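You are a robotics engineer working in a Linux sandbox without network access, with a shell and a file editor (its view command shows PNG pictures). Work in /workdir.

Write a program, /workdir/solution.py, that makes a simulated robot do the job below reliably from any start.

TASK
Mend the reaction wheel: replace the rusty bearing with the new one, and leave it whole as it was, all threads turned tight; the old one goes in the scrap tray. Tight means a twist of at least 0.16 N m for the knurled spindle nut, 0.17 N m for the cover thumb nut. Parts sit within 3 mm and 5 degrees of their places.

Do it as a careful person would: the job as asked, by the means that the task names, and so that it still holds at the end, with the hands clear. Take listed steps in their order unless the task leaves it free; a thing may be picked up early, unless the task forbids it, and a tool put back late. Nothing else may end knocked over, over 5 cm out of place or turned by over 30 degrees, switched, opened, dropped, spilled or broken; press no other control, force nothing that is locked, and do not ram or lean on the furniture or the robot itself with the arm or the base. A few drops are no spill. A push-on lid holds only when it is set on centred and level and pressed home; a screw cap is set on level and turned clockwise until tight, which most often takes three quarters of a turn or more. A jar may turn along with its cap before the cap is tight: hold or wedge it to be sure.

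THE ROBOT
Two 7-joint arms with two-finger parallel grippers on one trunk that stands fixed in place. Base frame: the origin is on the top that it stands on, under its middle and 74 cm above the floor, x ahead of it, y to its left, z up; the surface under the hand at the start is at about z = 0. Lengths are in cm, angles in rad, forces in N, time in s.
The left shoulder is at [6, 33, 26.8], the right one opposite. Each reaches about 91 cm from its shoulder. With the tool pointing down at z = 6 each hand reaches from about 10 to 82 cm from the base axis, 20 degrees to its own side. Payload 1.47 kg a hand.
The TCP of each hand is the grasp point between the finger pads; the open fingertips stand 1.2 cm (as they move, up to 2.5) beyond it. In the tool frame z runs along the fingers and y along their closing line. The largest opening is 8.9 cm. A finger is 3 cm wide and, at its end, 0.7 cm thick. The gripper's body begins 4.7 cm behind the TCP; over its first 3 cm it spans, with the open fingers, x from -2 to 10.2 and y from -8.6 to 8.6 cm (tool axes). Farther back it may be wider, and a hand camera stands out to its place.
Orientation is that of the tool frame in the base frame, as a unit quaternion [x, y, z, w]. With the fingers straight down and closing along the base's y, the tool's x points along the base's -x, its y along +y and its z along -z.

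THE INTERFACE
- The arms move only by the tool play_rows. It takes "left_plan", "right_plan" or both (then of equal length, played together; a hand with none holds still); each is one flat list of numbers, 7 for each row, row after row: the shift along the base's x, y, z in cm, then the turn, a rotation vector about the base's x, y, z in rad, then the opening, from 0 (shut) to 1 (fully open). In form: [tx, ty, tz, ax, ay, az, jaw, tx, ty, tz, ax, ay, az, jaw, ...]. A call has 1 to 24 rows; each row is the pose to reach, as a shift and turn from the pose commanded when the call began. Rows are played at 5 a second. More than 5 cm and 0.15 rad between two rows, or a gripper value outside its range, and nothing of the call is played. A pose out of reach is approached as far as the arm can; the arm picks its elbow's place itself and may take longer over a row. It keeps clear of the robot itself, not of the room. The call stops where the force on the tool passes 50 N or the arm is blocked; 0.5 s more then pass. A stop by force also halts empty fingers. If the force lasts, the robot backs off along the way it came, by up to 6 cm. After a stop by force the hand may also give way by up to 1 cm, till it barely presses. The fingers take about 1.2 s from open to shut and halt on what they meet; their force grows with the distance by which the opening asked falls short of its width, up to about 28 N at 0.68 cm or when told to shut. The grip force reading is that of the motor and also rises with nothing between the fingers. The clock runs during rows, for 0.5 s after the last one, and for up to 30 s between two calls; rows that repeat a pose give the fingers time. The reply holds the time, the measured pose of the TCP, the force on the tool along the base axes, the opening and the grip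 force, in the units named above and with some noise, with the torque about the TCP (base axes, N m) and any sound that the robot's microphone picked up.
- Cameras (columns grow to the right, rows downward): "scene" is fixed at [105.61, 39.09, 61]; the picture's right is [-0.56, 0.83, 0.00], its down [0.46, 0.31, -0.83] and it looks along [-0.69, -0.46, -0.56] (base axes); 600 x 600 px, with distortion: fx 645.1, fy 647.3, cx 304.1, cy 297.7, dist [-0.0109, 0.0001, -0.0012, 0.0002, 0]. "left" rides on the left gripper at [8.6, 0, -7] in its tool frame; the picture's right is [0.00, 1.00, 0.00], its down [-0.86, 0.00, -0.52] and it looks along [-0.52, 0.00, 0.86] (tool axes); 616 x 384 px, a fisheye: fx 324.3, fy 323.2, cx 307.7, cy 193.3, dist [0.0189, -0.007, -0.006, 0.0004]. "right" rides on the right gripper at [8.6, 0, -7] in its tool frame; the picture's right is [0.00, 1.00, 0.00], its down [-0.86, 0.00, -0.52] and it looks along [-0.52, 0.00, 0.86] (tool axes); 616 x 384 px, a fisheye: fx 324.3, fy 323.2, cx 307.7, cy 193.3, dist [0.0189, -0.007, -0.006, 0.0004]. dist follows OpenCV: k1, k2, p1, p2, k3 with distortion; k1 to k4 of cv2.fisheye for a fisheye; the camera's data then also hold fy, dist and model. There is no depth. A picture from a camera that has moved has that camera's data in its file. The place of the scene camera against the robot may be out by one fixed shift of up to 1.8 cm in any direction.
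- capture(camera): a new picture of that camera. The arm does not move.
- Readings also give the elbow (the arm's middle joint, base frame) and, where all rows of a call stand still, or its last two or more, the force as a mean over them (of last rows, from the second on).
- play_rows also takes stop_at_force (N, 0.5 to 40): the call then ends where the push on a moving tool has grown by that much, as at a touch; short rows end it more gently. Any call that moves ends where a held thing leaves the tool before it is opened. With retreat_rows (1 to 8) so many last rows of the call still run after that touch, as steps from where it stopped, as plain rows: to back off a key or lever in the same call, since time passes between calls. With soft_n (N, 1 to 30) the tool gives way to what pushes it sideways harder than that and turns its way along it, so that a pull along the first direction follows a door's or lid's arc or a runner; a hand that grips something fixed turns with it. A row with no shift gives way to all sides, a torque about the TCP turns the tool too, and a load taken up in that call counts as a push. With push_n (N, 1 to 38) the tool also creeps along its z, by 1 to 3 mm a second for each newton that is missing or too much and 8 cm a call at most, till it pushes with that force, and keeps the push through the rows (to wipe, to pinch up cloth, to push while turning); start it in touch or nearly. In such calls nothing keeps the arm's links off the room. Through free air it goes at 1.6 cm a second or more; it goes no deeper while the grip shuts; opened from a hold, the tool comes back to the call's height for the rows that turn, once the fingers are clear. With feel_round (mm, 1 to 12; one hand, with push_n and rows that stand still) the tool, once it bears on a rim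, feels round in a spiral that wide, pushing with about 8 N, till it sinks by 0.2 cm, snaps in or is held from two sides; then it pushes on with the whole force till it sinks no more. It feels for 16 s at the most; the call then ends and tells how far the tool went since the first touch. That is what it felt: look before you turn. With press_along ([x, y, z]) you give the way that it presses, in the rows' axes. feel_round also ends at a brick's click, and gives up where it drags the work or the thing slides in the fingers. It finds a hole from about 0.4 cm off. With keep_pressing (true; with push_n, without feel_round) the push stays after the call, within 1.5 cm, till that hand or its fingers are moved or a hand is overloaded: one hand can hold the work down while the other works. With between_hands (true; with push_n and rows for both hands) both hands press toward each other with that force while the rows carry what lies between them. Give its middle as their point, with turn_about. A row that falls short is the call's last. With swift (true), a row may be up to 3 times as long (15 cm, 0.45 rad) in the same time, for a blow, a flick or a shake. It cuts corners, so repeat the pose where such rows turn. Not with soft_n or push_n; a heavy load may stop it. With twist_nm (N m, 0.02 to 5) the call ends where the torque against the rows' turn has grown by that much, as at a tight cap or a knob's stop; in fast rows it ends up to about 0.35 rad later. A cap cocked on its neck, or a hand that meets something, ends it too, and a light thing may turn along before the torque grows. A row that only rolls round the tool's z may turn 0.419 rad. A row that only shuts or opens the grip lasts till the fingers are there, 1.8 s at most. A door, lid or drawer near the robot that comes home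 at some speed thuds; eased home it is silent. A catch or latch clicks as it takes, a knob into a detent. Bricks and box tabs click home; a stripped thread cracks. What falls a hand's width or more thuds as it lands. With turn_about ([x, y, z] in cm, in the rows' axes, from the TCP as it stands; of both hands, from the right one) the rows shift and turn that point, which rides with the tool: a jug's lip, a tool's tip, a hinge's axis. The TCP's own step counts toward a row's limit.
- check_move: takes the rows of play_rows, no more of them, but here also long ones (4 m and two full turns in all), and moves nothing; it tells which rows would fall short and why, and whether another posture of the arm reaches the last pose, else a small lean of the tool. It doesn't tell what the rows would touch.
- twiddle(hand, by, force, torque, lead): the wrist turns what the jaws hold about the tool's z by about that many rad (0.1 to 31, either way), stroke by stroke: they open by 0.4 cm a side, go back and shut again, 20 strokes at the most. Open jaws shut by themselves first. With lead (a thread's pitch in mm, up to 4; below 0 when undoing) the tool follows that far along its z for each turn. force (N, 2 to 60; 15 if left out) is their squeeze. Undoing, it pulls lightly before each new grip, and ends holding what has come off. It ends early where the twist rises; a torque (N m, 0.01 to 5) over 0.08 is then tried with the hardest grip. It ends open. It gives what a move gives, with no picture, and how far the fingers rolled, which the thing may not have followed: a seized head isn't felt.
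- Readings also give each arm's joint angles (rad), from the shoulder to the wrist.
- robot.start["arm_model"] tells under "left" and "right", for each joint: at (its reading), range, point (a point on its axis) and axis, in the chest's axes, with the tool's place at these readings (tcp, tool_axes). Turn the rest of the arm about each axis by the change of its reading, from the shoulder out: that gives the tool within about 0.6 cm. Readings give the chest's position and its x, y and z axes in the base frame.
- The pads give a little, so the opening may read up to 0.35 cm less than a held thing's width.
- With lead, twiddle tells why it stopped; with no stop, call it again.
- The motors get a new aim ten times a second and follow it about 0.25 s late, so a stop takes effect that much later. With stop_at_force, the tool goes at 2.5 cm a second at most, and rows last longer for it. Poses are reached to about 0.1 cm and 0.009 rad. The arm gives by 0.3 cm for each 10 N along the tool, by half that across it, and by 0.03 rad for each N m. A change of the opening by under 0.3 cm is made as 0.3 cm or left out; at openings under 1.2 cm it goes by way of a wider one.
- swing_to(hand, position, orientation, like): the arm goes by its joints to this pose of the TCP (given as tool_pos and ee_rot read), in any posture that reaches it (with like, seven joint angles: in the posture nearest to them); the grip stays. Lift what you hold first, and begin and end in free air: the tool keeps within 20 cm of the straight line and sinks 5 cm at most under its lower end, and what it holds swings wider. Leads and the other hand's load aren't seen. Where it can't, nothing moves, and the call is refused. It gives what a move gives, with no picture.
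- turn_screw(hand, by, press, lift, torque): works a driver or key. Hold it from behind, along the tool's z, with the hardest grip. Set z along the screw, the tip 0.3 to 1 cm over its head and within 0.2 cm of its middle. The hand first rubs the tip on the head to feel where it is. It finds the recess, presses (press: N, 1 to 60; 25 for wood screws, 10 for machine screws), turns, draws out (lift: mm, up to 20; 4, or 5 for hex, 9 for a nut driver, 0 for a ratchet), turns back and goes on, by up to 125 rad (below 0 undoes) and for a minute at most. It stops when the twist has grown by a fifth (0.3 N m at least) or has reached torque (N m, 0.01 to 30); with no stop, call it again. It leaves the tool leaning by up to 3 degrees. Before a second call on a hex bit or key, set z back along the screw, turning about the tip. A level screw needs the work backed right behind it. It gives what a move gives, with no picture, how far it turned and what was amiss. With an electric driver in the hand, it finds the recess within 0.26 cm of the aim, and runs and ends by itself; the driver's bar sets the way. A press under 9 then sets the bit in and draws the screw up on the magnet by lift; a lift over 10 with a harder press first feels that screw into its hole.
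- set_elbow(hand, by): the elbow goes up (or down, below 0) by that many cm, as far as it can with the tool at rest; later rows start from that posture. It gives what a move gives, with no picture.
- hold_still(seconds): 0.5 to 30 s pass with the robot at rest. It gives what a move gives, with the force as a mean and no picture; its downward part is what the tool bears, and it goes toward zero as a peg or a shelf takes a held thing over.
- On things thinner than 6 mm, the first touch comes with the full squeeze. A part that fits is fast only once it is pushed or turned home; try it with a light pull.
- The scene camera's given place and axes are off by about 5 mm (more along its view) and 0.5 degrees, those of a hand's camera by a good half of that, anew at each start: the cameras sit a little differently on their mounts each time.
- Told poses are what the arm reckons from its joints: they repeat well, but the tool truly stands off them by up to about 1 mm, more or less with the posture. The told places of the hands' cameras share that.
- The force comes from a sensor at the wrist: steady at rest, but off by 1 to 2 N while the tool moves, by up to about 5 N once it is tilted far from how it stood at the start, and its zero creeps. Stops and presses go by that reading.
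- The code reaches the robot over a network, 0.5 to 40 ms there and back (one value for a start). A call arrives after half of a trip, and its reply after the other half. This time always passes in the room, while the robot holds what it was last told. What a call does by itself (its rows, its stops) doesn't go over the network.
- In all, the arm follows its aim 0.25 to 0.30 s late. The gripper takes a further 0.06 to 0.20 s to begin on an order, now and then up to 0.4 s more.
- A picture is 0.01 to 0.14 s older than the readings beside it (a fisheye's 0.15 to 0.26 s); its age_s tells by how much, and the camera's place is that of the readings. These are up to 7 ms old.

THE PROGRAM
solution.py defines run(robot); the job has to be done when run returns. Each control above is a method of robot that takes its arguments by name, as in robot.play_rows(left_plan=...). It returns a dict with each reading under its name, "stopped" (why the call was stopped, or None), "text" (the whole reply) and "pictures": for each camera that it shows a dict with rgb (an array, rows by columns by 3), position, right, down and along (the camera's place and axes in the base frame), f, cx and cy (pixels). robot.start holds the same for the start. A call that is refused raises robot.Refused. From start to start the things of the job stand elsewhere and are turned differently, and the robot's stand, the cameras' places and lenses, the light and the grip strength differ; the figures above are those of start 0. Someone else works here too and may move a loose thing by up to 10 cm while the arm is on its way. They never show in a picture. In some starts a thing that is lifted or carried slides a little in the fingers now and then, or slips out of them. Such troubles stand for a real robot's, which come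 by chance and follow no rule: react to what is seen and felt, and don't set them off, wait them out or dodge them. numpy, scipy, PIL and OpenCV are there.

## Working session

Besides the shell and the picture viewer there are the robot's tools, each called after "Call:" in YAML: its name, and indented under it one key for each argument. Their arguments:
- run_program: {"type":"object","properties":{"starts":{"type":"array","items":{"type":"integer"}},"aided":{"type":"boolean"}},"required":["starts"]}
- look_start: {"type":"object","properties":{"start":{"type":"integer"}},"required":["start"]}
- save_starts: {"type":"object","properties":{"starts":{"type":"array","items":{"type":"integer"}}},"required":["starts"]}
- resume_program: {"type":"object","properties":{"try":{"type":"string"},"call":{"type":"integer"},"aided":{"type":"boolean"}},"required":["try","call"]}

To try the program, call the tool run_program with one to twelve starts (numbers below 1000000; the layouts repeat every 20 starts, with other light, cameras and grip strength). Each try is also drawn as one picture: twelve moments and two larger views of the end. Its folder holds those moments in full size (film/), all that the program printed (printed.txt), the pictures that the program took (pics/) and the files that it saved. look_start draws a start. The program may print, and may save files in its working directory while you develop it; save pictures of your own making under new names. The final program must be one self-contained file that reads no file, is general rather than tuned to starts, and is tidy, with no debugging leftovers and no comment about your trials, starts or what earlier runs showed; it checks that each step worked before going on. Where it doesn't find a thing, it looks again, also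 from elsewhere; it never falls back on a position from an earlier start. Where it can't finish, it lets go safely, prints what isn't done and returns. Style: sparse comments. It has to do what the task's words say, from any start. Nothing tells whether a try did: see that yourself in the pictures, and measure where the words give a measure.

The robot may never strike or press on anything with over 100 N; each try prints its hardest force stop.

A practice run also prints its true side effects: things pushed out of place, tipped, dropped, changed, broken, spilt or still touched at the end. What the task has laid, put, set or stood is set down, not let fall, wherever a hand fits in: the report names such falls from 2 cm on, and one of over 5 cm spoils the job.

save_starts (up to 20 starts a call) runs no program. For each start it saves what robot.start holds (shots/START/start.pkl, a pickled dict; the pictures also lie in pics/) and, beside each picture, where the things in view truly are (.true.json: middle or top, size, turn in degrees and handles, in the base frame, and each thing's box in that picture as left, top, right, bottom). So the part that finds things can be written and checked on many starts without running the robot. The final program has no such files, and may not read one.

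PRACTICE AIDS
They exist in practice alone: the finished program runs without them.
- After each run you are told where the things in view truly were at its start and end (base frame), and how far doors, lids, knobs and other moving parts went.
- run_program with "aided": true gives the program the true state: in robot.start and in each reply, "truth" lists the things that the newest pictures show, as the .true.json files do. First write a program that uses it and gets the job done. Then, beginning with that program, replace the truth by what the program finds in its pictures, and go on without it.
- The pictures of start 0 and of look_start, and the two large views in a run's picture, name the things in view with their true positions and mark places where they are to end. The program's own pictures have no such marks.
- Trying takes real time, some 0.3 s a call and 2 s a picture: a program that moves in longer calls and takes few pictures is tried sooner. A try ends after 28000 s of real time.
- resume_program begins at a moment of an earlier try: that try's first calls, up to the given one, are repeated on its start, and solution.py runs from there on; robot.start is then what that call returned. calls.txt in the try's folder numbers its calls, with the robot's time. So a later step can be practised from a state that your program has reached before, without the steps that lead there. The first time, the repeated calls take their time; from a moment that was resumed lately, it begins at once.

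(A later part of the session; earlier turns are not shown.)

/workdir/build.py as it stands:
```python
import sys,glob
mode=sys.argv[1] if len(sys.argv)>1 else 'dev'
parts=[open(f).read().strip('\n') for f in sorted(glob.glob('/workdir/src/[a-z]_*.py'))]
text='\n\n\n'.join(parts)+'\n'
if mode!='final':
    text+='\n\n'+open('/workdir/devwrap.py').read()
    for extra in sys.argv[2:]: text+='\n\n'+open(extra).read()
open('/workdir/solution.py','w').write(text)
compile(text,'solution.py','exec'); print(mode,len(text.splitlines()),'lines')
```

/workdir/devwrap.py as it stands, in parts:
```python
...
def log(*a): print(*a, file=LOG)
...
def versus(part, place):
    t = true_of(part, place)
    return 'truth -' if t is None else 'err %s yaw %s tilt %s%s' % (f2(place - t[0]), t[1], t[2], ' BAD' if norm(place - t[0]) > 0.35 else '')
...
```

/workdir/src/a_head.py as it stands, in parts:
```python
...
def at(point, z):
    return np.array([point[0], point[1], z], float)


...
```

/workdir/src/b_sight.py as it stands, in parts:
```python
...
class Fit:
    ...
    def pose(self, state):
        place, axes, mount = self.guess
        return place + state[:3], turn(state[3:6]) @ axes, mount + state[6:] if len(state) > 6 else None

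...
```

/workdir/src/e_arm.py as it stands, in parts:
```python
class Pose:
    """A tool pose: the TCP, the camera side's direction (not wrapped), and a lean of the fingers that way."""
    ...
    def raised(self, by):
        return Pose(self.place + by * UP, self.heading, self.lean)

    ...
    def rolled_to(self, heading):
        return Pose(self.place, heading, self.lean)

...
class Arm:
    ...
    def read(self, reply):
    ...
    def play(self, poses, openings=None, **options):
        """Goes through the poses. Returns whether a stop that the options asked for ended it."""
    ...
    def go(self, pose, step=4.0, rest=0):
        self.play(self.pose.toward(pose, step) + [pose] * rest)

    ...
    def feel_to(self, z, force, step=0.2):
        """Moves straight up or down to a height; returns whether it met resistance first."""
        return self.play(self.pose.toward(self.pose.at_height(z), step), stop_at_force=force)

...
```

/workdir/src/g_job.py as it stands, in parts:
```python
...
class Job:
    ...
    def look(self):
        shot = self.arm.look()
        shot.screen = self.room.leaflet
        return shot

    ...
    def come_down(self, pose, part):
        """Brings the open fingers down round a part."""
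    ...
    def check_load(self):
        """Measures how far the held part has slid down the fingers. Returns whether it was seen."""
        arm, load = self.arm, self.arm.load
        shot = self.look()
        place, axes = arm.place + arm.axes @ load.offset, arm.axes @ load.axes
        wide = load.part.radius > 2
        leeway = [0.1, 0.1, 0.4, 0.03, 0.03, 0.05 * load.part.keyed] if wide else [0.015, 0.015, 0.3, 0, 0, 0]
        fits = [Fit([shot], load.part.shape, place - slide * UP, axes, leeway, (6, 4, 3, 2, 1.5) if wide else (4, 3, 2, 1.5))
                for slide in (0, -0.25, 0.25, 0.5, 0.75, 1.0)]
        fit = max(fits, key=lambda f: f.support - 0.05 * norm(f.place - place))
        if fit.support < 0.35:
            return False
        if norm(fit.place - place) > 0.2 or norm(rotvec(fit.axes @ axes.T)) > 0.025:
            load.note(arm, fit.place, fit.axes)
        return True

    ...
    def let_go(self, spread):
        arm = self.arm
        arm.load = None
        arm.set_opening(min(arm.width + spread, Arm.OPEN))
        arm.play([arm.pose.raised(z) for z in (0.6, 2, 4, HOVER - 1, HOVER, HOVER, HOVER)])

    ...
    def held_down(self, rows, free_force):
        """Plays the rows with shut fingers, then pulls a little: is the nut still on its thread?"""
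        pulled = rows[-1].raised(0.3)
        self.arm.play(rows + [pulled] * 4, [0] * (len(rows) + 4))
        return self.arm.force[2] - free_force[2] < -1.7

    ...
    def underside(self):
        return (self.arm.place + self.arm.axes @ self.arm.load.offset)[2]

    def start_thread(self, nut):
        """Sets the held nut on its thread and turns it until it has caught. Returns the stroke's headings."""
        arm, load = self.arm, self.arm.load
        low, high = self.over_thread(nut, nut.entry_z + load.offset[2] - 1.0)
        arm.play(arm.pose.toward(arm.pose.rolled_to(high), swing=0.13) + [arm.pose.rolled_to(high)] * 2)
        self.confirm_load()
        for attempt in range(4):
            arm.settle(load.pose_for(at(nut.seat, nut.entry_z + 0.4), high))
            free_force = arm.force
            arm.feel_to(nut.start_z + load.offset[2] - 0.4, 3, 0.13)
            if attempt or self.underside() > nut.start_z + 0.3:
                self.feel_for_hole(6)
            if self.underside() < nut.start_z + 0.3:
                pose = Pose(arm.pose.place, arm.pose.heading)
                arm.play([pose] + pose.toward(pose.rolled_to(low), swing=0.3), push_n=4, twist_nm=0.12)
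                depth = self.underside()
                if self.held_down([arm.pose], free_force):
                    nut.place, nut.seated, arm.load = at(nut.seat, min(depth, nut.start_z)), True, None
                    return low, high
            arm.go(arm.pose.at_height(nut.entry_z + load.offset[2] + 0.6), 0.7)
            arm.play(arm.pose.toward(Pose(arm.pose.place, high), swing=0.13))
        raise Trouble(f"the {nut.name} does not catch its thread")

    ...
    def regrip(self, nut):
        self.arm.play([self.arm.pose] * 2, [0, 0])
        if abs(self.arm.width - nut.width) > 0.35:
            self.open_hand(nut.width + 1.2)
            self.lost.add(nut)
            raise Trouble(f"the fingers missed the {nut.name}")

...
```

View /workdir/v/a.png

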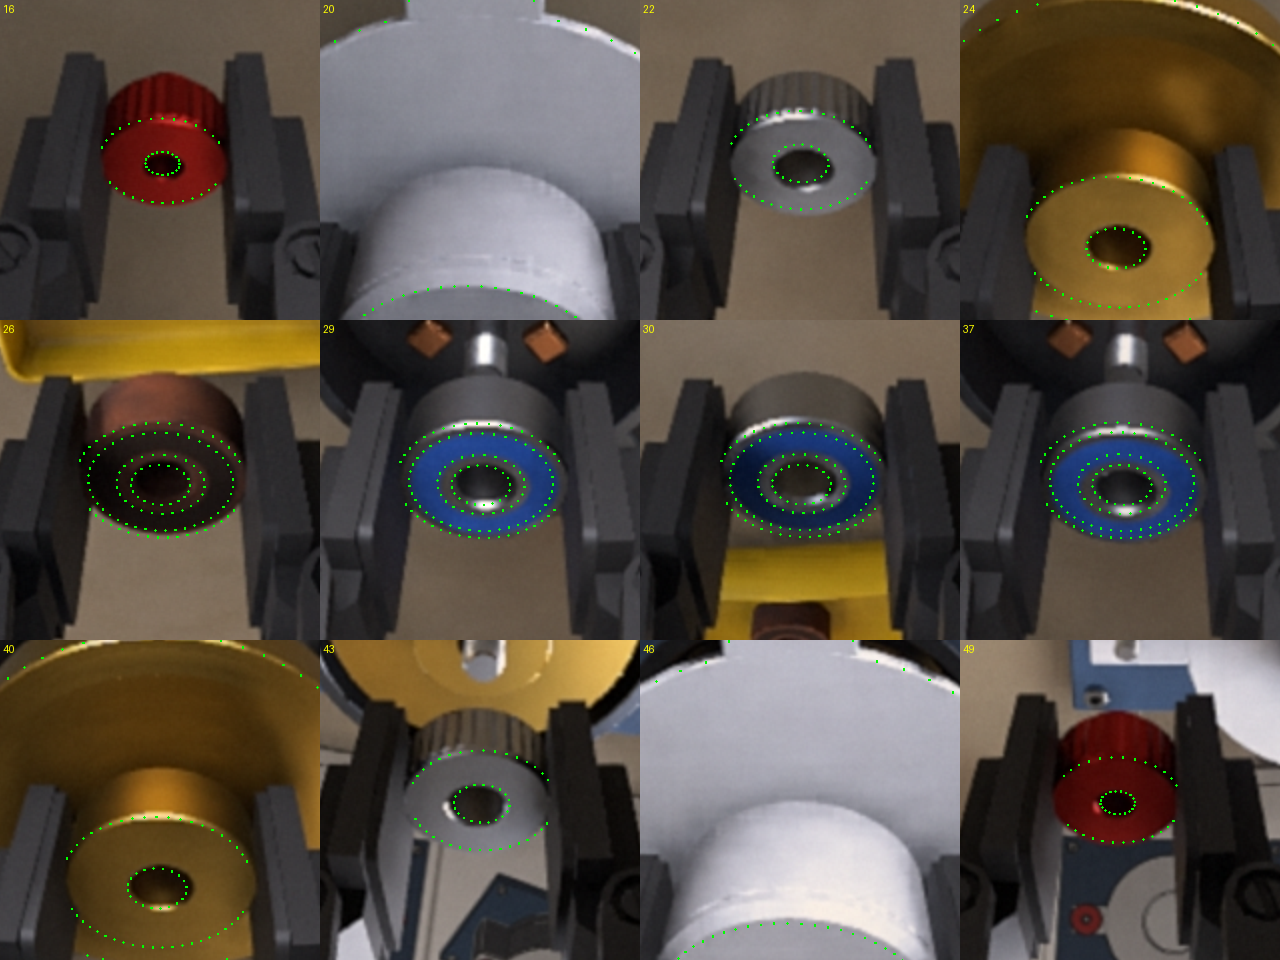

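```bash
cd /workdir; python3 - <<'EOF'
p='src/g_job.py'; s=open(p).read()
s=s.replace("else [0.015, 0.015, 0.3, 0, 0, 0]","else [0.04, 0.04, 0.3, 0, 0, 0]")
s=s.replace('''                depth = self.underside()
                if self.held_down([arm.pose], free_force):
''','''                depth = self.underside()
                arm.go(arm.pose.raised(0.15))
                if arm.feel_to(arm.pose.place[2] + 0.8, 5, 0.12) and self.underside() < depth + 0.35:
''')
s=s.replace('''            free_force = arm.force
            arm.feel_to(nut.start_z''','''            arm.feel_to(nut.start_z''')
open(p,'w').write(s)
EOF
cat > probe.py <<'EOF'
_screw_on = Job.screw_on
def screw_on_probe(self, nut):
    _screw_on(self, nut)
    if getattr(nut, 'probed', False) or abs(self.robot.start['left_tool_pos'][0] - 34.41) > 0.02: return
    nut.probed = True; arm = self.arm
    log('PROBE', nut.name)
    self.come_down(Pose(at(nut.seat, nut.seat_z + nut.grip), arm.pose.heading), nut); self.regrip(nut)
    for k in range(22):
        arm.play([arm.pose.rolled_to(arm.pose.heading + 0.025)] * 2)
        if k % 3 == 0: self.look(); log('   yaw', versus(nut, nut.seat))
    self.let_go(1.2); _screw_on(self, nut)
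Job.screw_on = screw_on_probe
EOF
python3 build.py dev probe.py
```

```text
dev 1757 lines
```

Call:
run_program:
  starts: [0,2,3,4,5,6,7,9,10,11,13,14]
  aided: true

```text
start 0: the program ran to its end; ended at 1108 s after 720 calls; force stops 0; side effects: none; picture: runs/019_start0/film.png
truly, at the start (base frame, cm): new bearing middle [66.8, 2.5, 0.7], turned -43.0 degrees; domed wheel cover middle [55.5, 3.7, 6.9], turned -180.0 degrees; cover thumb nut middle [62.3, 3.7, 6.6], turned -180.0 degrees; cover thumb nut middle [48.7, 3.7, 6.6], turned -180.0 degrees; scrap top [29.2, -13.7, 0.4], turned -144.0 degrees; scrap tray middle [29.2, -13.7, 1.3], turned -144.0 degrees; leaflet middle [65.1, -21.0, 13.3], turned -167.0 degrees
truly, at the end (base frame, cm): domed wheel cover middle [55.6, 3.7, 6.9], turned -179.0 degrees; cover thumb nut middle [62.3, 3.7, 6.6], turned 2.0 degrees; cover thumb nut middle [48.7, 3.7, 6.6], turned 11.0 degrees; rusty bearing middle [29.1, -13.6, 1.1], turned 147.0 degrees; scrap top [29.2, -13.7, 0.4], turned -144.0 degrees; wiring chart middle [55.5, -53.6, 13.3], turned 0.0 degrees
the fingers missed the thumb nut; trying again
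The wheel is mended and the rusty bearing lies in the tray.

start 2: the program ran to its end; ended at 1218 s after 828 calls; force stops 0; side effects: none; picture: runs/019_start2/film.png
truly, at the start (base frame, cm): new bearing middle [25.8, 5.3, 0.7], turned 6.0 degrees; domed wheel cover middle [44.5, -3.7, 6.9], turned 0.0 degrees; cover thumb nut middle [37.7, -3.7, 6.6], turned 0.0 degrees; cover thumb nut middle [51.3, -3.7, 6.6], turned 0.0 degrees; scrap top [76.0, -8.7, 0.4], turned 1.0 degrees; leaflet middle [56.4, 26.5, 13.3], turned -4.0 degrees
truly, at the end (base frame, cm): new bearing middle [44.5, -3.7, 3.7], turned -20.0 degrees; domed wheel cover middle [44.5, -3.7, 6.9], turned 0.0 degrees; cover thumb nut middle [37.7, -3.7, 6.6], turned 172.0 degrees; cover thumb nut middle [44.5, -19.7, 1.0], turned 54.0 degrees; rusty bearing middle [76.0, -8.7, 1.1], turned -37.0 degrees; scrap top [76.0, -8.7, 0.4], turned 1.0 degrees; wiring chart middle [44.5, 53.6, 13.3], turned 180.0 degrees
the spindle nut shifted in the fingers; trying again
the spindle nut shifted in the fingers; trying again
the spindle nut shifted in the fingers; trying again
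the thumb nut shifted in the fingers; trying again
the thumb nut shifted in the fingers; trying again
the thumb nut shifted in the fingers; trying again
the thumb nut shifted in the fingers; trying again
the thumb nut shifted in the fingers; trying again
the thumb nut shifted in the fingers; trying again
the thumb nut shifted in the fingers; trying again
the thumb nut shifted in the fingers; trying again
Stopped: giving up on the thumb nut. Not done: fit the thumb nut.

start 3: the program ran to its end; ended at 1007 s after 625 calls; force stops 0; side effects: none; picture: runs/019_start3/film.png
truly, at the start (base frame, cm): new bearing middle [21.1, 26.2, 0.7], turned -132.0 degrees; domed wheel cover middle [21.3, 10.5, 6.9], turned -90.0 degrees; cover thumb nut middle [21.3, 17.3, 6.6], turned -90.0 degrees; cover thumb nut middle [21.3, 3.7, 6.6], turned -90.0 degrees; scrap top [18.8, -22.1, 0.4], turned -84.0 degrees; leaflet middle [51.4, 1.7, 13.3], turned -92.0 degrees; scrap tray middle [18.8, -22.1, 1.3], turned -84.0 degrees
truly, at the end (base frame, cm): new bearing middle [21.3, 10.5, 3.7], turned 176.0 degrees; domed wheel cover middle [21.3, 10.4, 6.9], turned -89.0 degrees; cover thumb nut middle [21.3, 17.3, 6.6], turned 88.0 degrees; cover thumb nut middle [21.3, 3.7, 6.6], turned 62.0 degrees; rusty bearing middle [18.6, -22.1, 1.1], turned -158.0 degrees; scrap top [18.8, -22.1, 0.4], turned -84.0 degrees
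the rusty bearing slipped out of the fingers; trying again
the thumb nut shifted in the fingers; trying again
The wheel is mended and the rusty bearing lies in the tray.

start 4: the program ran to its end; ended at 1205 s after 689 calls; force stops 0; side effects: none; picture: runs/019_start4/film.png
truly, at the start (base frame, cm): new bearing middle [35.6, 26.0, 0.7], turned -25.0 degrees; domed wheel cover middle [29.6, 13.6, 6.9], turned -135.0 degrees; cover thumb nut middle [34.4, 18.4, 6.6], turned -135.0 degrees; cover thumb nut middle [24.7, 8.8, 6.6], turned -135.0 degrees; scrap top [17.0, -7.5, 0.4], turned -158.0 degrees; leaflet middle [51.5, 1.9, 13.3], turned -137.0 degrees
truly, at the end (base frame, cm): domed wheel cover middle [29.5, 13.6, 6.9], turned -134.0 degrees; cover thumb nut middle [34.4, 18.4, 6.6], turned 48.0 degrees; cover thumb nut middle [24.7, 8.8, 6.6], turned 44.0 degrees; rusty bearing middle [17.0, -7.4, 1.1], turned -170.0 degrees; scrap top [17.0, -7.5, 0.4], turned -158.0 degrees
the cover slipped out of the fingers; trying again
the cover shifted in the fingers; trying again
the cover slipped out of the fingers; trying again
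the cover shifted in the fingers; trying again
The wheel is mended and the rusty bearing lies in the tray.

start 5: the program ran to its end; ended at 1631 s after 771 calls; force stops 0; side effects: none; picture: runs/019_start5/film.png
truly, at the start (base frame, cm): new bearing middle [36.8, 18.9, 0.7], turned -25.0 degrees; domed wheel cover middle [26.3, 15.5, 6.9], turned -90.0 degrees; cover thumb nut middle [26.3, 22.3, 6.6], turned -90.0 degrees; cover thumb nut middle [26.3, 8.7, 6.6], turned -90.0 degrees; scrap top [23.4, -18.5, 0.4], turned -62.0 degrees; leaflet middle [54.5, 20.7, 13.3], turned -94.0 degrees; wiring chart middle [83.6, 15.5, 13.3], turned 90.0 degrees
truly, at the end (base frame, cm): brass flywheel middle [26.3, 15.4, 4.7], turned -100.0 degrees; domed wheel cover middle [29.8, 48.5, 1.7], turned 33.0 degrees; knurled spindle nut middle [26.3, 15.5, 7.0], turned 93.0 degrees; cover thumb nut middle [29.2, -4.1, 1.0], turned -19.0 degrees; cover thumb nut middle [34.9, 33.0, 1.0], turned 46.0 degrees; rusty bearing middle [23.3, -18.6, 1.1], turned 158.0 degrees; scrap top [23.4, -18.5, 0.4], turned -62.0 degrees
the spindle nut slipped out of the fingers; trying again
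the spindle nut does not get tight; trying again
the spindle nut does not get tight; trying again
the spindle nut does not get tight; trying again
the spindle nut does not get tight; trying again
the spindle nut does not get tight; trying again
the spindle nut does not get tight; trying again
Stopped: giving up on the spindle nut. Not done: fit the spindle nut; fit the cover; fit the thumb nut; fit the thumb nut.

start 6: the program ran to its end; ended at 949 s after 549 calls; force stops 0; side effects: none; picture: runs/019_start6/film.png
truly, at the start (base frame, cm): new bearing middle [47.2, 33.7, 0.7], turned 105.0 degrees; domed wheel cover middle [33.1, 17.1, 6.9], turned -135.0 degrees; cover thumb nut middle [37.9, 21.9, 6.6], turned -135.0 degrees; cover thumb nut middle [28.3, 12.3, 6.6], turned -135.0 degrees; scrap top [20.6, -3.9, 0.4], turned -75.0 degrees; leaflet middle [45.9, -7.7, 13.3], turned -133.0 degrees; scrap tray middle [20.6, -3.9, 1.3], turned -75.0 degrees
truly, at the end (base frame, cm): domed wheel cover middle [33.2, 17.1, 6.9], turned -135.0 degrees; cover thumb nut middle [37.9, 21.9, 6.6], turned 21.0 degrees; cover thumb nut middle [28.3, 12.3, 6.6], turned 8.0 degrees; rusty bearing middle [20.7, -3.9, 1.1], turned -87.0 degrees; scrap top [20.6, -3.9, 0.4], turned -75.0 degrees
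the spindle nut shifted in the fingers; trying again
The wheel is mended and the rusty bearing lies in the tray.

start 7: the program ran to its end; ended at 59 s after 95 calls; force stops 0; side effects: none; picture: runs/019_start7/film.png
truly, at the start (base frame, cm): new bearing middle [20.0, -13.2, 0.7], turned -2.0 degrees; domed wheel cover middle [8.7, -10.5, 6.9], turned 90.0 degrees; cover thumb nut middle [8.7, -17.3, 6.6], turned 90.0 degrees; cover thumb nut middle [8.7, -3.7, 6.6], turned 90.0 degrees; scrap top [11.4, 12.7, 0.4], turned -145.0 degrees
truly, at the end (base frame, cm): new bearing middle [20.0, -13.2, 0.7], turned -2.0 degrees; domed wheel cover middle [8.7, -10.5, 6.9], turned 90.0 degrees; cover thumb nut middle [8.7, -17.3, 6.6], turned 90.0 degrees; cover thumb nut middle [8.7, -3.7, 6.6], turned 90.0 degrees; scrap top [11.4, 12.7, 0.4], turned -145.0 degrees; scrap tray middle [11.4, 12.7, 1.3], turned -145.0 degrees; leaflet middle [-19.1, -4.0, 13.3], turned 83.0 degrees
no way to get the hand there; trying again
no way to get the hand there; trying again
no way to get the hand there; trying again
no way to get the hand there; trying again
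no way to get the hand there; trying again
no way to get the hand there; trying again
no way to get the hand there; trying again
Stopped: giving up on the thumb nut. Not done: take off the thumb nut; take off the thumb nut; take off the cover; take off the spindle nut; take off the flywheel; lay the rusty bearing in the tray; fit the new bearing; fit the flywheel; fit the spindle nut; fit the cover; fit the thumb nut; fit the thumb nut.
no clear way for the left arm to [29. 52. 38.]

start 9: the program ran to its end; ended at 954 s after 538 calls; force stops 0; side effects: none; picture: runs/019_start9/film.png
truly, at the start (base frame, cm): new bearing middle [70.9, -1.9, 0.7], turned -11.0 degrees; domed wheel cover middle [55.5, 3.7, 6.9], turned -180.0 degrees; cover thumb nut middle [62.3, 3.7, 6.6], turned -180.0 degrees; cover thumb nut middle [48.7, 3.7, 6.6], turned -180.0 degrees; scrap top [29.5, -1.1, 0.4], turned -160.0 degrees; scrap tray middle [29.5, -1.1, 1.3], turned -160.0 degrees; leaflet middle [60.1, -19.8, 13.3], turned 177.0 degrees
truly, at the end (base frame, cm): domed wheel cover middle [55.5, 3.7, 6.9], turned -179.0 degrees; cover thumb nut middle [62.3, 3.7, 6.6], turned 5.0 degrees; cover thumb nut middle [48.7, 3.7, 6.6], turned 13.0 degrees; rusty bearing middle [29.6, -1.0, 1.1], turned 155.0 degrees; scrap top [29.5, -1.1, 0.4], turned -160.0 degrees; wiring chart middle [55.5, -53.6, 13.3], turned 0.0 degrees
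The wheel is mended and the rusty bearing lies in the tray.

start 10: the program ran to its end; ended at 494 s after 399 calls; force stops 0; side effects: none; picture: runs/019_start10/film.png
truly, at the start (base frame, cm): new bearing middle [28.5, 40.4, 0.7], turned 24.0 degrees; domed wheel cover middle [21.3, 10.5, 6.9], turned -90.0 degrees; cover thumb nut middle [21.3, 17.3, 6.6], turned -90.0 degrees; cover thumb nut middle [21.3, 3.7, 6.6], turned -90.0 degrees; scrap top [19.1, -22.6, 0.4], turned -78.0 degrees; leaflet middle [48.3, 5.5, 13.3], turned -81.0 degrees
truly, at the end (base frame, cm): new bearing middle [28.5, 40.4, 0.7], turned 24.0 degrees; brass flywheel middle [34.3, 51.3, 1.6], turned -1.0 degrees; domed wheel cover middle [44.8, 40.9, 1.7], turned 11.0 degrees; knurled spindle nut middle [17.4, -8.6, 0.8], turned -37.0 degrees; cover thumb nut middle [31.9, -15.7, 1.0], turned -18.0 degrees; cover thumb nut middle [25.9, -8.2, 1.0], turned -6.0 degrees; rusty bearing middle [32.1, -4.1, 0.7], turned -141.0 degrees; scrap top [19.1, -22.6, 0.4], turned -78.0 degrees
no way to get the hand there; trying again
no clear way for the left arm to [ 19. -20.  13.]; trying again
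no clear way for the left arm to [ 19. -20.  13.]; trying again
no clear way for the left arm to [ 19. -20.  13.]; trying again
no clear way for the left arm to [ 19. -20.  13.]; trying again
no clear way for the left arm to [ 19. -20.  13.]; trying again
no clear way for the left arm to [ 19. -20.  13.]; trying again
Stopped: giving up on the rusty bearing. Not done: lay the rusty bearing in the tray; fit the new bearing; fit the flywheel; fit the spindle nut; fit the cover; fit the thumb nut; fit the thumb nut.
no way to get the hand there

start 11: the program ran to its end; ended at 920 s after 516 calls; force stops 0; side effects: none; picture: runs/019_start11/film.png
truly, at the start (base frame, cm): new bearing middle [39.8, 27.7, 0.7], turned -130.0 degrees; domed wheel cover middle [29.6, 20.6, 6.9], turned -135.0 degrees; cover thumb nut middle [34.4, 25.5, 6.6], turned -135.0 degrees; cover thumb nut middle [24.7, 15.8, 6.6], turned -135.0 degrees; scrap top [17.3, 6.1, 0.4], turned -81.0 degrees; leaflet middle [44.3, 0.5, 13.3], turned -131.0 degrees; scrap tray middle [17.3, 6.1, 1.3], turned -81.0 degrees
truly, at the end (base frame, cm): domed wheel cover middle [29.6, 20.6, 6.9], turned -134.0 degrees; cover thumb nut middle [34.4, 25.5, 6.6], turned 54.0 degrees; cover thumb nut middle [24.7, 15.8, 6.6], turned 56.0 degrees; rusty bearing middle [17.2, 6.0, 1.1], turned -105.0 degrees; scrap top [17.3, 6.1, 0.4], turned -81.0 degrees
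The wheel is mended and the rusty bearing lies in the tray.

start 13: the program ran to its end; ended at 459 s after 436 calls; force stops 0; side effects: none; picture: runs/019_start13/film.png
truly, at the start (base frame, cm): new bearing middle [29.6, 21.5, 0.7], turned -69.0 degrees; domed wheel cover middle [22.5, 13.6, 6.9], turned -135.0 degrees; cover thumb nut middle [27.3, 18.4, 6.6], turned -135.0 degrees; cover thumb nut middle [17.7, 8.8, 6.6], turned -135.0 degrees; scrap top [9.7, -17.4, 0.4], turned -150.0 degrees; leaflet middle [44.7, -3.1, 13.3], turned -146.0 degrees; wiring chart middle [63.0, -27.0, 13.3], turned 45.0 degrees
truly, at the end (base frame, cm): new bearing middle [29.6, 21.5, 0.7], turned -69.0 degrees; brass flywheel middle [27.4, 52.6, 1.6], turned -43.0 degrees; domed wheel cover middle [50.1, 34.2, 1.7], turned 1.0 degrees; knurled spindle nut middle [33.0, 41.1, 0.8], turned 10.0 degrees; cover thumb nut middle [33.9, 31.2, 1.0], turned -16.0 degrees; cover thumb nut middle [39.9, 21.2, 1.0], turned -8.0 degrees; rusty bearing middle [42.0, 45.7, 0.7], turned -66.0 degrees; scrap top [9.7, -17.4, 0.4], turned -150.0 degrees
no way to get the hand there; trying again
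no way to get the hand there; trying again
no way to get the hand there; trying again
no way to get the hand there; trying again
no way to get the hand there; trying again
no way to get the hand there; trying again
no way to get the hand there; trying again
Stopped: giving up on the rusty bearing. Not done: lay the rusty bearing in the tray; fit the new bearing; fit the flywheel; fit the spindle nut; fit the cover; fit the thumb nut; fit the thumb nut.

start 14: the program ran to its end; ended at 921 s after 564 calls; force stops 0; side effects: none; picture: runs/019_start14/film.png
truly, at the start (base frame, cm): new bearing middle [70.8, -1.6, 0.7], turned 92.0 degrees; domed wheel cover middle [55.5, 3.7, 6.9], turned -180.0 degrees; cover thumb nut middle [62.3, 3.7, 6.6], turned -180.0 degrees; cover thumb nut middle [48.7, 3.7, 6.6], turned -180.0 degrees; scrap top [37.8, 7.5, 0.4], turned 148.0 degrees; scrap tray middle [37.8, 7.5, 1.3], turned 148.0 degrees; leaflet middle [62.5, -18.3, 13.3], turned 174.0 degrees
truly, at the end (base frame, cm): domed wheel cover middle [55.2, 3.8, 6.9], turned -167.0 degrees; cover thumb nut middle [46.2, 19.7, 1.0], turned -91.0 degrees; cover thumb nut middle [55.7, 20.2, 1.0], turned -72.0 degrees; rusty bearing middle [37.7, 7.6, 1.1], turned 103.0 degrees; scrap top [37.8, 7.5, 0.4], turned 148.0 degrees; wiring chart middle [55.5, -53.6, 13.3], turned 0.0 degrees
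the cover does not sit right; trying again
the cover does not sit right; trying again
the cover does not sit right; trying again
the cover does not sit right; trying again
the cover does not sit right; trying again
the cover does not sit right; trying again
the cover does not sit right; trying again
Stopped: giving up on the cover. Not done: fit the cover; fit the thumb nut; fit the thumb nut.
```

```bash
cd /workdir; cat > lg.sh <<'EOF'
#!/bin/bash
# lg.sh run from to : compact log lines
awk -v a=$2 -v b=$3 '/^[0-9]/{n=$1} n>=a&&n<=b' runs/$1/log.txt | sed -E 's/ STOP stopped in row ([0-9]+) \([a-z]+ hand\): the / STOP\1 /; s/ +/ /g; s/<[a-z_<]*//' | cut -c1-${4:-150}
EOF
chmod +x lg.sh; grep -n PROBE runs/019_start0/log.txt; awk '/PROBE/{f=1;c=0} f&&c++<52' runs/019_start0/log.txt | grep -E "probe|yaw|PROBE" | grep -v hold | sed -E 's/.*(h-?[0-9.]+) l.*T\[[^ ]+ [^ ]+ ([^ ]+)\].*/\1:\2/; s/.*yaw (-?[0-9.]+) tilt.*/(yaw \1)/' | tr '\n' ' '; echo; grep -B4 -A3 "fingers missed" runs/019_start0/log.txt | cut -c1-170
```

```text
310:PROBE spindle nut
470:PROBE thumb nut
586:PROBE thumb nut
PROBE spindle nut h-0.18:0.01 h-0.17:-0.30 (yaw 34.0) h-0.14:-0.27 h-0.12:-0.26 h-0.09:-0.23 (yaw 38.0) h-0.07:-0.23 h-0.04:-0.19 h-0.01:-0.19 (yaw 43.0) h0.01:-0.17 h0.04:-0.16 h0.06:-0.12 (yaw 47.0) h0.09:-0.11 h0.11:-0.11 h0.14:-0.09 (yaw 51.0) h0.16:-0.06 h0.19:-0.06 h0.22:-0.04 (yaw 56.0) h0.24:-0.02 h0.26:-0.01 h0.29:-0.01 (yaw 60.0) h0.32:-0.02 h0.35:-0.03 h0.37:-0.01 (yaw 64.0) h0.37:0.00 PROBE thumb nut h0.14:-0.02 h0.16:-0.08 (yaw 1.0) h0.18:-0.09 h0.21:-0.12 h0.23:-0.14 (yaw 2.0) h0.25:-0.11 h0.29:-0.06 h0.31:-0.08 (yaw 4.0) h0.33:-0.07 h0.35:-0.07 h0.38:-0.11 (yaw 7.0) h0.41:-0.13 h0.43:-0.10 h0.46:-0.07 (yaw 11.0) h0.48:-0.06 h0.51:-0.10 h0.53:-0.08 (yaw 16.0) h0.56:-0.09 h0.58:-0.05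 h0.61:-0.02 (yaw 20.0) h0.63:-0.07 h0.66:-0.02 h0.68:-0.03 (yaw 24.0) h0.69:-0.01 h1.81:0.01 h1.59:-0.06 PROBE thumb nut h-0.04:-0.10 h-0.02:-0.19 (yaw 15.0) h0.01:-0.05 h0.03:-0.10 h0.05:-0.18 (yaw 18.0) h0.08:-0.12 h0.11:-0.15 h0.13:-0.08 (yaw 23.0) h0.16:-0.08 h0.18:-0.04 h0.20:-0.06 (yaw 27.0) h0.23:-0.03 h0.25:-0.04 h0.28:-0.06 (yaw 31.0) h0.31:-0.05 h0.34:-0.06 h0.36:-0.02 (yaw 35.0) h0.39:-0.06 h0.41:-0.04 h0.43:-0.01 (yaw 39.0) h0.46:-0.03 h0.48:-0.02 h0.51:-0.02 (yaw 44.0) h0.51:0.00 h1.66:0.00 h1.38:0.01 
456 719 l settle<come_down<pick_up<put_o 3  [46.25 19.91 4.98] h-0.32 l0.004 F[0.4 -0.1 0.0] T[0.03 0.06 0.00] w4.53 j-0.01 e54   
457 720 l feel_to<come_down<pick_up<put_ 5 stop_=7 [46.29 19.92 2.96] h-0.32 l0.004 F[0.2 0.2 0.1] T[-0.02 0.03 0.00] w4.53 j-0.01 e54   
458 722 l close_on<pick_up<put_on 2  [46.27 19.93 2.93] h-0.32 l0.004 F[0.2 0.2 0.2] T[-0.01 0.04 0.01] w0.00 j-0.01 e54   
459 723 l set_opening<close_on<pick_up<p 1  [46.27 19.93 2.93] h-0.32 l0.004 F[0.2 0.2 0.2] T[-0.02 0.04 0.00] w3.88 j-0.01 e54   
!!! the fingers missed the thumb nut; trying again
460 728 l feel_to<back_off 21 stop_=14 [46.32 19.86 12.99] h-0.32 l0.004 F[0.3 0.4 0.1] T[-0.04 0.05 0.00] w3.88 j0.00 e56   
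461 730 l set_opening<open_hand<search<p 1  [46.32 19.86 12.97] h-0.32 l0.004 F[0.1 0.2 0.2] T[-0.01 0.02 0.00] w8.88 j0.00 e56   
463 732 l travel<views_over<search<put_o 10  [46.30 19.92 18.00] h-2.21 l0.006 F[-0.0 0.1 0.2] T[0.02 0.02 0.00] w8.88 j-1.89 e56   
```

```bash
cd /workdir; grep -nE "===|!!!" runs/019_start5/log.txt | cut -c1-100 | head -20; n=$(grep -B1 "slipped" runs/019_start5/log.txt | head -1 | cut -d' ' -f1); ./lg.sh 019_start5 $((n-6)) $((n+3))
```

```text
39:=== STEP put_aside thumb nut call 55 real 79 cpu 10
79:=== STEP put_aside thumb nut call 99 real 181 cpu 10
118:=== STEP put_aside cover call 142 real 287 cpu 11
139:=== STEP put_aside spindle nut call 165 real 317 cpu 12
177:=== STEP put_aside flywheel call 207 real 403 cpu 12
196:=== STEP scrap rusty bearing call 228 real 432 cpu 13
217:=== STEP put_on new bearing call 254 real 471 cpu 14
242:=== STEP put_on flywheel call 281 real 517 cpu 15
268:=== STEP put_on spindle nut call 309 real 557 cpu 15
278:!!! the spindle nut slipped out of the fingers; trying again
386:!!! the spindle nut does not get tight; trying again
449:!!! the spindle nut does not get tight; trying again
513:!!! the spindle nut does not get tight; trying again
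574:!!! the spindle nut does not get tight; trying again
638:!!! the spindle nut does not get tight; trying again
700:!!! the spindle nut does not get tight; trying again
703:!!! Stopped: giving up on the spindle nut. Not done: fit the spindle nut; fit the cover; fit the
314 532 l pick_up hold [19.67 -3.49 9.59] h-1.21 l0.006 F[-0.9 0.3 -0.2] T[-0.05 -0.10 -0.01] w7.00 j-0.00 e56 
 sight spindle nut shot 34 span 1.5 at [19.78 -3.50 0.00] yaw -0.0 sup 0.53 n 62 err [0.08 0.10 0.00] yaw -18.0 tilt 0
316 533 l set_opening 1 [19.67 -3.49 9.59] h-1.21 l0.006 F[-0.9 0.3 -0.2] T[-0.06 -0.11 -0.01] w5.00 j-0.00 e56 
317 534 l settle 4 [19.75 -3.50 4.34] h-1.21 l0.006 F[-0.9 0.2 -0.1] T[-0.04 -0.12 0.00] w5.00 j0.01 e55 
318 536 l feel_to 4 stop_=7 [19.79 -3.53 2.57] h-1.21 l0.006 F[-0.8 0.2 -0.2] T[-0.04 -0.12 -0.01] w5.00 j0.02 e54 
319 537 l close_on 2 [19.78 -3.53 2.62] h-1.21 l0.006 F[-1.0 0.4 0.6] T[-0.04 -0.14 -0.01] w2.76 j0.02 e54 
320 539 l lift 3 [19.80 -3.51 7.59] h-1.21 l0.006 F[-0.8 0.4 -0.4] T[-0.06 -0.12 -0.01] w0.00 j0.00 e56 STOP3 held thing left the tool; 
!!! the spindle nut slipped out of the fingers; trying again
321 540 l set_opening 1 [19.79 -3.51 7.60] h-1.21 l0.006 F[-0.9 0.4 -0.4] T[-0.05 -0.13 -0.01] w1.01 j0.00 e56 
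322 542 l feel_to 11 stop_=14 [19.74 -3.50 13.00] h-1.21 l0.006 F[-0.8 0.3 -0.5] T[-0.05 -0.12 -0.01] w1.01 j-0.01 e56 
323 544 l set_opening 1 [19.74 -3.50 12.98] h-1.21 l0.006 F[-0.8 0.4 -0.5] T[-0.07 -0.10 -0.01] w8.86 j-0.01 e56 
```

```bash
cd /workdir; for s in 0 3 4 6 9 11; do echo start $s; grep -E " (tighten|screw_on)<.*twist|STEP put_on.*nut|seat ok.*nut" runs/019_start$s/log.txt | grep -E "tighten|STOP|STEP|seat" | sed -E 's/.*STEP put_on (.*) call.*/\n\1/; s/^([0-9]+) .* (tighten|screw_on)<.*twist=([0-9.]+) .* h(-?[0-9.]+) l.*T\[[^ ]+ [^ ]+ ([^ ]+)\] w([0-9.]+) [^S]*(STOP stopped in row ([0-9]+))?.*/ [\1 \3 h\4 T\5 r\8]/; s/.*seat ok.*yaw (-?[0-9.]+).*/ => \1/' | tr -d '\n' | sed 's/\(spindle\|thumb\)/\n\1/g'; echo; done; grep -E " (tighten|screw_on)<.*twist" runs/019_start5/log.txt | sed -E 's/.*twist=([0-9.]+) \[[^ ]+ [^ ]+ ([^ ]+)\] h(-?[0-9.]+) l.*T\[[^ ]+ [^ ]+ ([^ ]+)\] w([0-9.]+) [^S]*(STOP)?.*/[\1 z\2 h\3 T\4 \6]/' | head -24 | tr -d '\n'
```

```text
start 0

spindle nut [347 0.1 h1.17 T-0.10 r4] [350 0.27 h-0.19 T-0.11 r8] [353 0.27 h-0.18 T-0.27 r9] [412 0.1 h1.38 T-0.19 r3] [415 0.27 h-0.20 T-0.30 r9] [418 0.27 h-0.21 T-0.28 r9] => 32.0
thumb nut [522 0.1 h0.78 T-0.05 r5] [525 0.27 h-0.29 T-0.02 r12] [528 0.27 h0.13 T-0.09 r3] [583 0.1 h1.59 T-0.06 r3] [586 0.27 h-0.20 T-0.09 r9] [589 0.27 h-0.24 T-0.15 r10] => 2.0
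thumb nut [645 0.1 h0.59 T-0.16 r5] [648 0.27 h-0.04 T-0.10 r3] [651 0.27 h-0.04 T-0.24 r2] [708 0.1 h1.38 T0.01 r3] [711 0.27 h-0.45 T-0.06 r12] [714 0.27 h-0.15 T-0.11 r4] => 11.0
start 3

spindle nut [437 0.1 h2.76 T0.02 r4] [440 0.27 h1.31 T-0.16 r10] [443 0.27 h1.64 T-0.17 r3] => 117.0
thumb nut [521 0.1 h2.89 T-0.07 r5] [524 0.27 h1.79 T0.02 r13] [527 0.27 h1.76 T-0.18 r14] => 88.0
thumb nut [612 0.1 h1.66 T-0.06 r6] [615 0.27 h0.91 T-0.14 r15] [618 0.27 h1.32 T-0.18 r3] => 62.0
start 4

spindle nut [361 0.1 h1.08 T-0.15 r3] [364 0.27 h-0.19 T-0.17 r6] [367 0.27 h-0.17 T-0.28 r6] => 65.0
thumb nut [615 0.1 h0.69 T-0.16 r5] [618 0.27 h-0.01 T-0.09 r3] [621 0.27 h0.04 T-0.20 r3] => 48.0
thumb nut [677 0.1 h-2.75 T-0.03 r12] [680 0.27 h-0.58 T-0.17 r10] [683 0.27 h-0.54 T-0.24 r9] => 44.0
start 6

spindle nut [386 0.1 h0.76 T-0.06 r4] [389 0.27 h-0.25 T-0.26 r3] [392 0.27 h-0.26 T-0.27 r4] => 59.0
thumb nut [477 0.1 h-0.09 T-0.05 r5] [480 0.27 h-1.14 T0.01 r13] [483 0.27 h-0.79 T-0.13 r4] => 8.0
thumb nut [537 0.1 h0.29 T0.04 r5] [540 0.27 h-0.53 T-0.08 r6] [543 0.27 h-0.40 T-0.22 r3] => 21.0
start 9

spindle nut [379 0.1 h1.10 T-0.22 r4] [382 0.27 h0.05 T-0.29 r5] [385 0.27 h0.04 T-0.25 r6] => 16.0
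thumb nut [463 0.1 h-0.15 T-0.02 r7] [466 0.27 h-0.22 T-0.11 r12] [469 0.27 h-0.20 T-0.12 r12] => 5.0
thumb nut [526 0.1 h0.77 T-0.01 r4] [529 0.27 h-0.53 T-0.22 r16] [532 0.27 h-0.04 T-0.16 r3] => 13.0
start 11

spindle nut [359 0.1 h1.30 T-0.20 r4] [362 0.27 h0.15 T-0.18 r4] [365 0.27 h0.15 T-0.13 r4] => 82.0
thumb nut [442 0.1 h0.94 T-0.06 r5] [445 0.27 h0.17 T-0.22 r8] [448 0.27 h0.13 T-0.14 r9] => 54.0
thumb nut [504 0.1 h0.78 T0.05 r5] [507 0.27 h-0.31 T-0.14 r11] [510 0.27 h-0.34 T-0.15 r12] => 56.0
[0.1 z8.86 h-3.08 T0.00 ][0.1 z8.98 h-3.08 T0.00 ][0.1 z8.95 h-3.08 T-0.02 ][0.1 z8.95 h-3.08 T-0.03 ][0.1 z8.97 h-3.08 T-0.02 ][0.1 z8.93 h-3.08 T-0.02 ][0.1 z8.97 h-3.08 T-0.04 ][0.1 z8.95 h-3.08 T-0.03 ][0.1 z8.94 h-3.09 T-0.01 ][0.1 z8.94 h-3.08 T-0.02 ][0.1 z8.94 h-3.08 T-0.02 ][0.1 z8.97 h-3.08 T0.00 ][0.1 z8.95 h-3.08 T0.00 ][0.1 z8.96 h-3.08 T-0.01 ][0.1 z8.97 h-3.09 T0.01 ][0.1 z8.97 h-3.08 T-0.01 ][0.1 z8.96 h-3.09 T-0.02 ][0.1 z8.98 h-3.08 T-0.01 ][0.1 z8.93 h-2.91 T0.01 ][0.1 z8.90 h-2.91 T0.00 ][0.1 z8.88 h-2.91 T-0.02 ][0.1 z8.92 h-2.91 T-0.01 ][0.1 z8.92 h-2.91 T-0.02 ][0.1 z8.89 h-2.91 T-0.01 ]
```

```bash
cd /workdir; ./lg.sh 019_start5 324 392 | grep -v roll_back | grep -v regrip; grep -E "held|sight|seat ok" runs/019_start5/log.txt | grep -E "spindle|fly|new" | cut -c1-120
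```

```text
325 549 l travel 20 [19.76 -3.49 17.98] h-3.11 l0.006 F[-0.8 0.4 -0.3] T[-0.06 -0.12 -0.01] w8.86 j-1.89 e56 
326 550 l views_over hold [19.76 -3.49 17.98] h-3.11 l0.006 F[-0.9 0.4 -0.3] T[-0.08 -0.13 -0.01] w8.86 j-1.89 e56 
329 552 l travel 8 [19.77 -3.53 18.02] h-1.21 l0.002 F[-0.9 0.4 -0.3] T[-0.04 -0.12 -0.02] w8.86 j-0.02 e56 
330 553 l views_over hold [19.78 -3.52 18.01] h-1.21 l0.002 F[-0.8 0.4 -0.3] T[-0.07 -0.12 -0.01] w8.86 j-0.02 e56 
333 556 l travel 8 [19.73 -3.54 17.99] h0.69 l0.006 F[-0.8 0.3 -0.2] T[-0.03 -0.10 -0.01] w8.86 j1.84 e56 
334 557 l views_over hold [19.73 -3.54 17.99] h0.69 l0.006 F[-0.9 0.2 -0.3] T[-0.03 -0.13 -0.01] w8.86 j1.84 e56 
 sight spindle nut shot 37 span 16 at [22.60 -0.93 -0.01] yaw 0.0 sup 0.56 n 186 err [-0.00 -0.03 -0.01] yaw -65.0 tilt 180
338 561 l travel 19 [22.56 -0.97 9.70] h-1.12 l0.002 F[-0.6 -0.1 -0.7] T[-0.05 -0.12 -0.02] w8.86 j-0.01 e56 
339 562 l set_opening 1 [22.56 -0.97 9.69] h-1.12 l0.002 F[-0.9 0.3 -0.3] T[-0.05 -0.13 -0.02] w7.03 j-0.01 e56 
340 564 l pick_up hold [22.56 -0.97 9.69] h-1.12 l0.002 F[-0.9 0.3 -0.3] T[-0.04 -0.13 -0.02] w7.03 j-0.01 e56 
 sight spindle nut shot 38 span 1.5 at [22.68 -1.04 -0.01] yaw -0.0 sup 0.43 n 62 err [0.08 -0.14 -0.01] yaw -65.0 tilt 180
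342 565 l set_opening 1 [22.56 -0.97 9.69] h-1.12 l0.002 F[-0.9 0.3 -0.3] T[-0.05 -0.13 -0.02] w4.97 j-0.01 e56 
343 566 l settle 4 [22.64 -1.02 4.39] h-1.12 l0.004 F[-1.0 0.3 -0.1] T[-0.04 -0.14 -0.01] w4.97 j0.01 e55 
344 568 l feel_to 4 stop_=7 [22.68 -1.07 2.65] h-1.12 l0.002 F[-1.1 0.4 -0.1] T[-0.07 -0.16 -0.02] w4.97 j0.02 e55 
345 569 l close_on 2 [22.67 -1.06 2.62] h-1.12 l0.002 F[-1.1 0.4 0.0] T[-0.04 -0.16 -0.02] w2.80 j0.02 e55 
346 570 l lift 3 [22.62 -1.03 7.66] h-1.12 l0.002 F[-0.9 0.3 -0.8] T[-0.05 -0.14 -0.02] w2.80 j-0.01 e56 
349 573 l travel 11 [26.22 15.49 12.93] h-0.71 l0.003 F[-0.7 0.8 -0.9] T[-0.04 -0.13 -0.02] w2.80 j0.07 e54 
352 578 l start_thread 20 [26.23 15.45 12.98] h1.51 l0.004 F[-0.9 0.4 -0.8] T[-0.09 -0.16 -0.02] w2.80 j2.03 e53 
353 579 l check_load hold [26.22 15.45 12.97] h1.51 l0.004 F[-1.0 0.6 -0.8] T[-0.11 -0.16 -0.02] w2.80 j2.03 e53 
 held spindle nut offset [-0.01 0.00 2.63] err [0.02 0.13 -0.06] yaw 86.0 tilt 180
 check_load True shot 39 [-0.01 0.00 2.63] lean 0.000 err [0.02 0.13 -0.06] yaw 86.0 tilt 180
355 580 l settle 3 [26.24 15.53 10.31] h1.51 l0.004 F[-0.9 0.4 -0.7] T[-0.06 -0.14 -0.01] w2.80 j2.03 e54 
356 581 l settle 2 [26.24 15.41 10.40] h1.52 l0.006 F[-0.8 0.5 -0.8] T[-0.08 -0.13 -0.02] w2.80 j2.05 e54 
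357 582 l settle 2 [26.27 15.55 10.35] h1.52 l0.004 F[-0.9 0.4 -0.7] T[-0.07 -0.13 -0.01] w2.80 j2.04 e54 
358 583 l settle 2 [26.23 15.43 10.29] h1.51 l0.003 F[-1.0 0.6 -0.7] T[-0.09 -0.15 -0.02] w2.80 j2.04 e54 
359 584 l feel_to 8 stop_=3 [26.26 15.43 10.01] h1.51 l0.003 F[-0.7 0.4 0.0] T[-0.06 -0.13 -0.02] w2.80 j2.04 e54 STOP4 force on the tool changed 
360 588 l start_thread 17 push_=4 twist=0.12 [26.21 15.44 9.12] h-3.09 l0.004 F[-0.8 0.5 -0.6] T[-0.08 -0.12 -0.02] w2.80 j-2.09 e54 
361 589 l start_thread 1 [26.22 15.44 9.32] h-3.08 l0.003 F[-1.0 0.4 -0.8] T[-0.06 -0.14 -0.02] w2.80 j-2.09 e54 
362 591 l feel_to 7 stop_=5 [26.29 15.45 10.11] h-3.08 l0.003 F[-0.9 0.5 -0.8] T[-0.07 -0.14 -0.01] w2.80 j-2.09 e54 
363 592 l start_thread 1 [26.25 15.46 10.60] h-3.08 l0.003 F[-0.8 0.5 -0.8] T[-0.08 -0.12 -0.02] w2.80 j-2.09 e53 
364 597 l start_thread 24 [26.26 15.45 10.56] h-0.02 l0.003 F[-0.6 0.5 -0.6] T[-0.08 -0.10 -0.02] w2.80 j0.63 e54 
365 600 l start_thread 12 [26.25 15.46 10.61] h1.52 l0.004 F[-0.7 0.3 -0.7] T[-0.04 -0.10 -0.02] w2.80 j1.99 e54 
366 601 l settle 2 [26.33 15.54 10.35] h1.52 l0.004 F[-0.9 0.5 -0.7] T[-0.07 -0.13 -0.01] w2.80 j1.99 e54 
367 602 l settle 2 [26.27 15.45 10.33] h1.52 l0.006 F[-1.0 0.5 -0.9] T[-0.07 -0.15 -0.01] w2.80 j1.99 e54 
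368 603 l feel_to 8 stop_=3 [26.24 15.44 10.00] h1.52 l0.006 F[-1.1 0.8 0.0] T[-0.11 -0.15 -0.01] w2.80 j1.99 e54 STOP6 force on the tool changed 
369 608 l feel_for_hole 2 push_=6 feel_=4 [26.30 15.70 8.81] h1.51 l0.006 F[-1.3 0.8 3.4] T[-0.06 -0.13 -0.02] w2.80 j1.98 e54 STOP stopped in row 2 (
370 612 l start_thread 17 push_=4 twist=0.12 [26.38 15.44 8.80] h-1.19 l0.006 F[-1.5 -0.6 1.0] T[-0.12 -0.11 -0.03] w2.80 j-0.45 e55 STOP11 torque gre
371 612 l start_thread 1 [26.43 15.43 8.91] h-1.19 l0.006 F[-1.1 -0.1 -0.6] T[-0.06 -0.14 -0.02] w2.80 j-0.45 e55 
372 614 l feel_to 7 stop_=5 [26.40 15.44 9.74] h-1.19 l0.006 F[-0.8 0.6 -1.0] T[-0.08 -0.12 -0.02] w2.80 j-0.45 e55 
373 615 l start_thread 2 [26.41 15.43 10.53] h-1.19 l0.006 F[-0.8 0.3 -0.8] T[-0.04 -0.13 -0.01] w2.80 j-0.45 e54 
374 620 l start_thread 21 [26.42 15.50 10.47] h1.52 l0.002 F[-0.9 0.5 -0.8] T[-0.07 -0.13 -0.01] w2.80 j1.95 e53 
375 621 l settle 2 [26.30 15.51 10.33] h1.52 l0.002 F[-0.6 0.2 -0.6] T[-0.03 -0.08 -0.02] w2.80 j1.95 e53 
376 622 l settle 2 [26.30 15.51 10.34] h1.52 l0.002 F[-0.6 0.3 -0.8] T[-0.04 -0.09 -0.02] w2.80 j1.95 e53 
377 623 l settle 2 [26.30 15.51 10.34] h1.52 l0.002 F[-0.4 0.3 -0.8] T[-0.05 -0.06 -0.01] w2.80 j1.95 e53 
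378 624 l settle 2 [26.18 15.44 10.31] h1.52 l0.007 F[-0.7 0.5 -0.8] T[-0.08 -0.10 -0.01] w2.80 j1.96 e54 
379 626 l feel_to 8 stop_=3 [26.25 15.39 9.99] h1.52 l0.007 F[-1.4 0.5 0.2] T[-0.07 -0.16 -0.02] w2.80 j1.96 e54 STOP6 force on the tool changed 
380 630 l feel_for_hole 2 push_=6 feel_=4 [26.32 15.63 8.77] h1.52 l0.004 F[-1.4 0.8 3.5] T[-0.05 -0.13 -0.01] w2.80 j1.95 e54 STOP stopped in row 2 (
381 634 l start_thread 17 push_=4 twist=0.12 [26.27 15.51 8.77] h-3.09 l0.006 F[-4.2 -1.0 4.9] T[-0.11 -0.05 0.00] w2.80 j-2.19 e55 
382 635 l start_thread 1 [26.26 15.52 8.77] h-3.09 l0.006 F[-3.5 -2.6 1.9] T[-0.14 -0.07 -0.01] w2.80 j-2.19 e55 
383 636 l feel_to 7 stop_=5 [26.23 15.56 8.84] h-3.09 l0.008 F[-1.6 -1.0 -1.1] T[-0.06 -0.11 -0.02] w2.80 j-2.20 e55 STOP5 force on the tool changed 
386 645 l screw_on 12 twist=0.1 [26.34 15.55 8.86] h-3.08 l0.006 F[-2.1 0.9 4.0] T[-0.02 -0.05 0.00] w2.76 j-2.18 e55 
389 654 l screw_on 12 twist=0.1 [26.37 15.54 8.98] h-3.08 l0.006 F[-1.2 1.3 3.9] T[-0.07 -0.13 0.00] w2.73 j-2.19 e55 
392 663 l screw_on 12 twist=0.1 [26.37 15.55 8.95] h-3.08 l0.004 F[-1.2 -1.2 2.6] T[-0.18 -0.16 -0.02] w2.76 j-2.18 e55 
   held spindle nut offset [0.02 0.00 2.65] err [0.09 -0.01 0.09] yaw -18.0 tilt 0
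   sight spindle nut shot 23 span 2.0 at [19.73 -3.53 -0.00] yaw 0.0 sup 0.52 n 62 err [0.03 0.07 -0.00] yaw -18.0 tilt 
   held flywheel offset [-0.01 0.00 4.28] err [0.09 -0.01 0.15] yaw -103.0 tilt 0
   sight flywheel shot 25 span 2.0 at [39.17 -13.06 0.01] yaw -0.0 sup 0.64 n 147 err [-0.03 0.04 0.01] yaw -103.0 tilt 
   sight new bearing shot 28 span 1.5 at [36.89 18.96 -0.00] yaw 0.0 sup 0.46 n 136 err [0.09 0.06 -0.00] yaw -25.0 tilt
   held new bearing offset [-0.02 0.00 2.61] err [0.06 -0.02 -0.03] yaw -76.0 tilt 0
   seat ok new bearing err [-0.04 -0.02 0.00] yaw -76.0 tilt 0
   sight flywheel shot 31 span 1.5 at [39.18 -13.02 0.01] yaw -0.0 sup 0.62 n 147 err [-0.02 0.08 0.01] yaw -103.0 tilt 
   held flywheel offset [-0.08 0.00 4.33] err [-0.02 0.09 -0.04] yaw -89.0 tilt 0
   seat ok flywheel err [-0.04 0.08 0.05] yaw -89.0 tilt 0
   sight spindle nut shot 34 span 1.5 at [19.78 -3.50 0.00] yaw -0.0 sup 0.53 n 62 err [0.08 0.10 0.00] yaw -18.0 tilt 0
   sight spindle nut shot 37 span 16 at [22.60 -0.93 -0.01] yaw 0.0 sup 0.56 n 186 err [-0.00 -0.03 -0.01] yaw -65.0 til
   sight spindle nut shot 38 span 1.5 at [22.68 -1.04 -0.01] yaw -0.0 sup 0.43 n 62 err [0.08 -0.14 -0.01] yaw -65.0 til
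   held spindle nut offset [-0.01 0.00 2.63] err [0.02 0.13 -0.06] yaw 86.0 tilt 180
```

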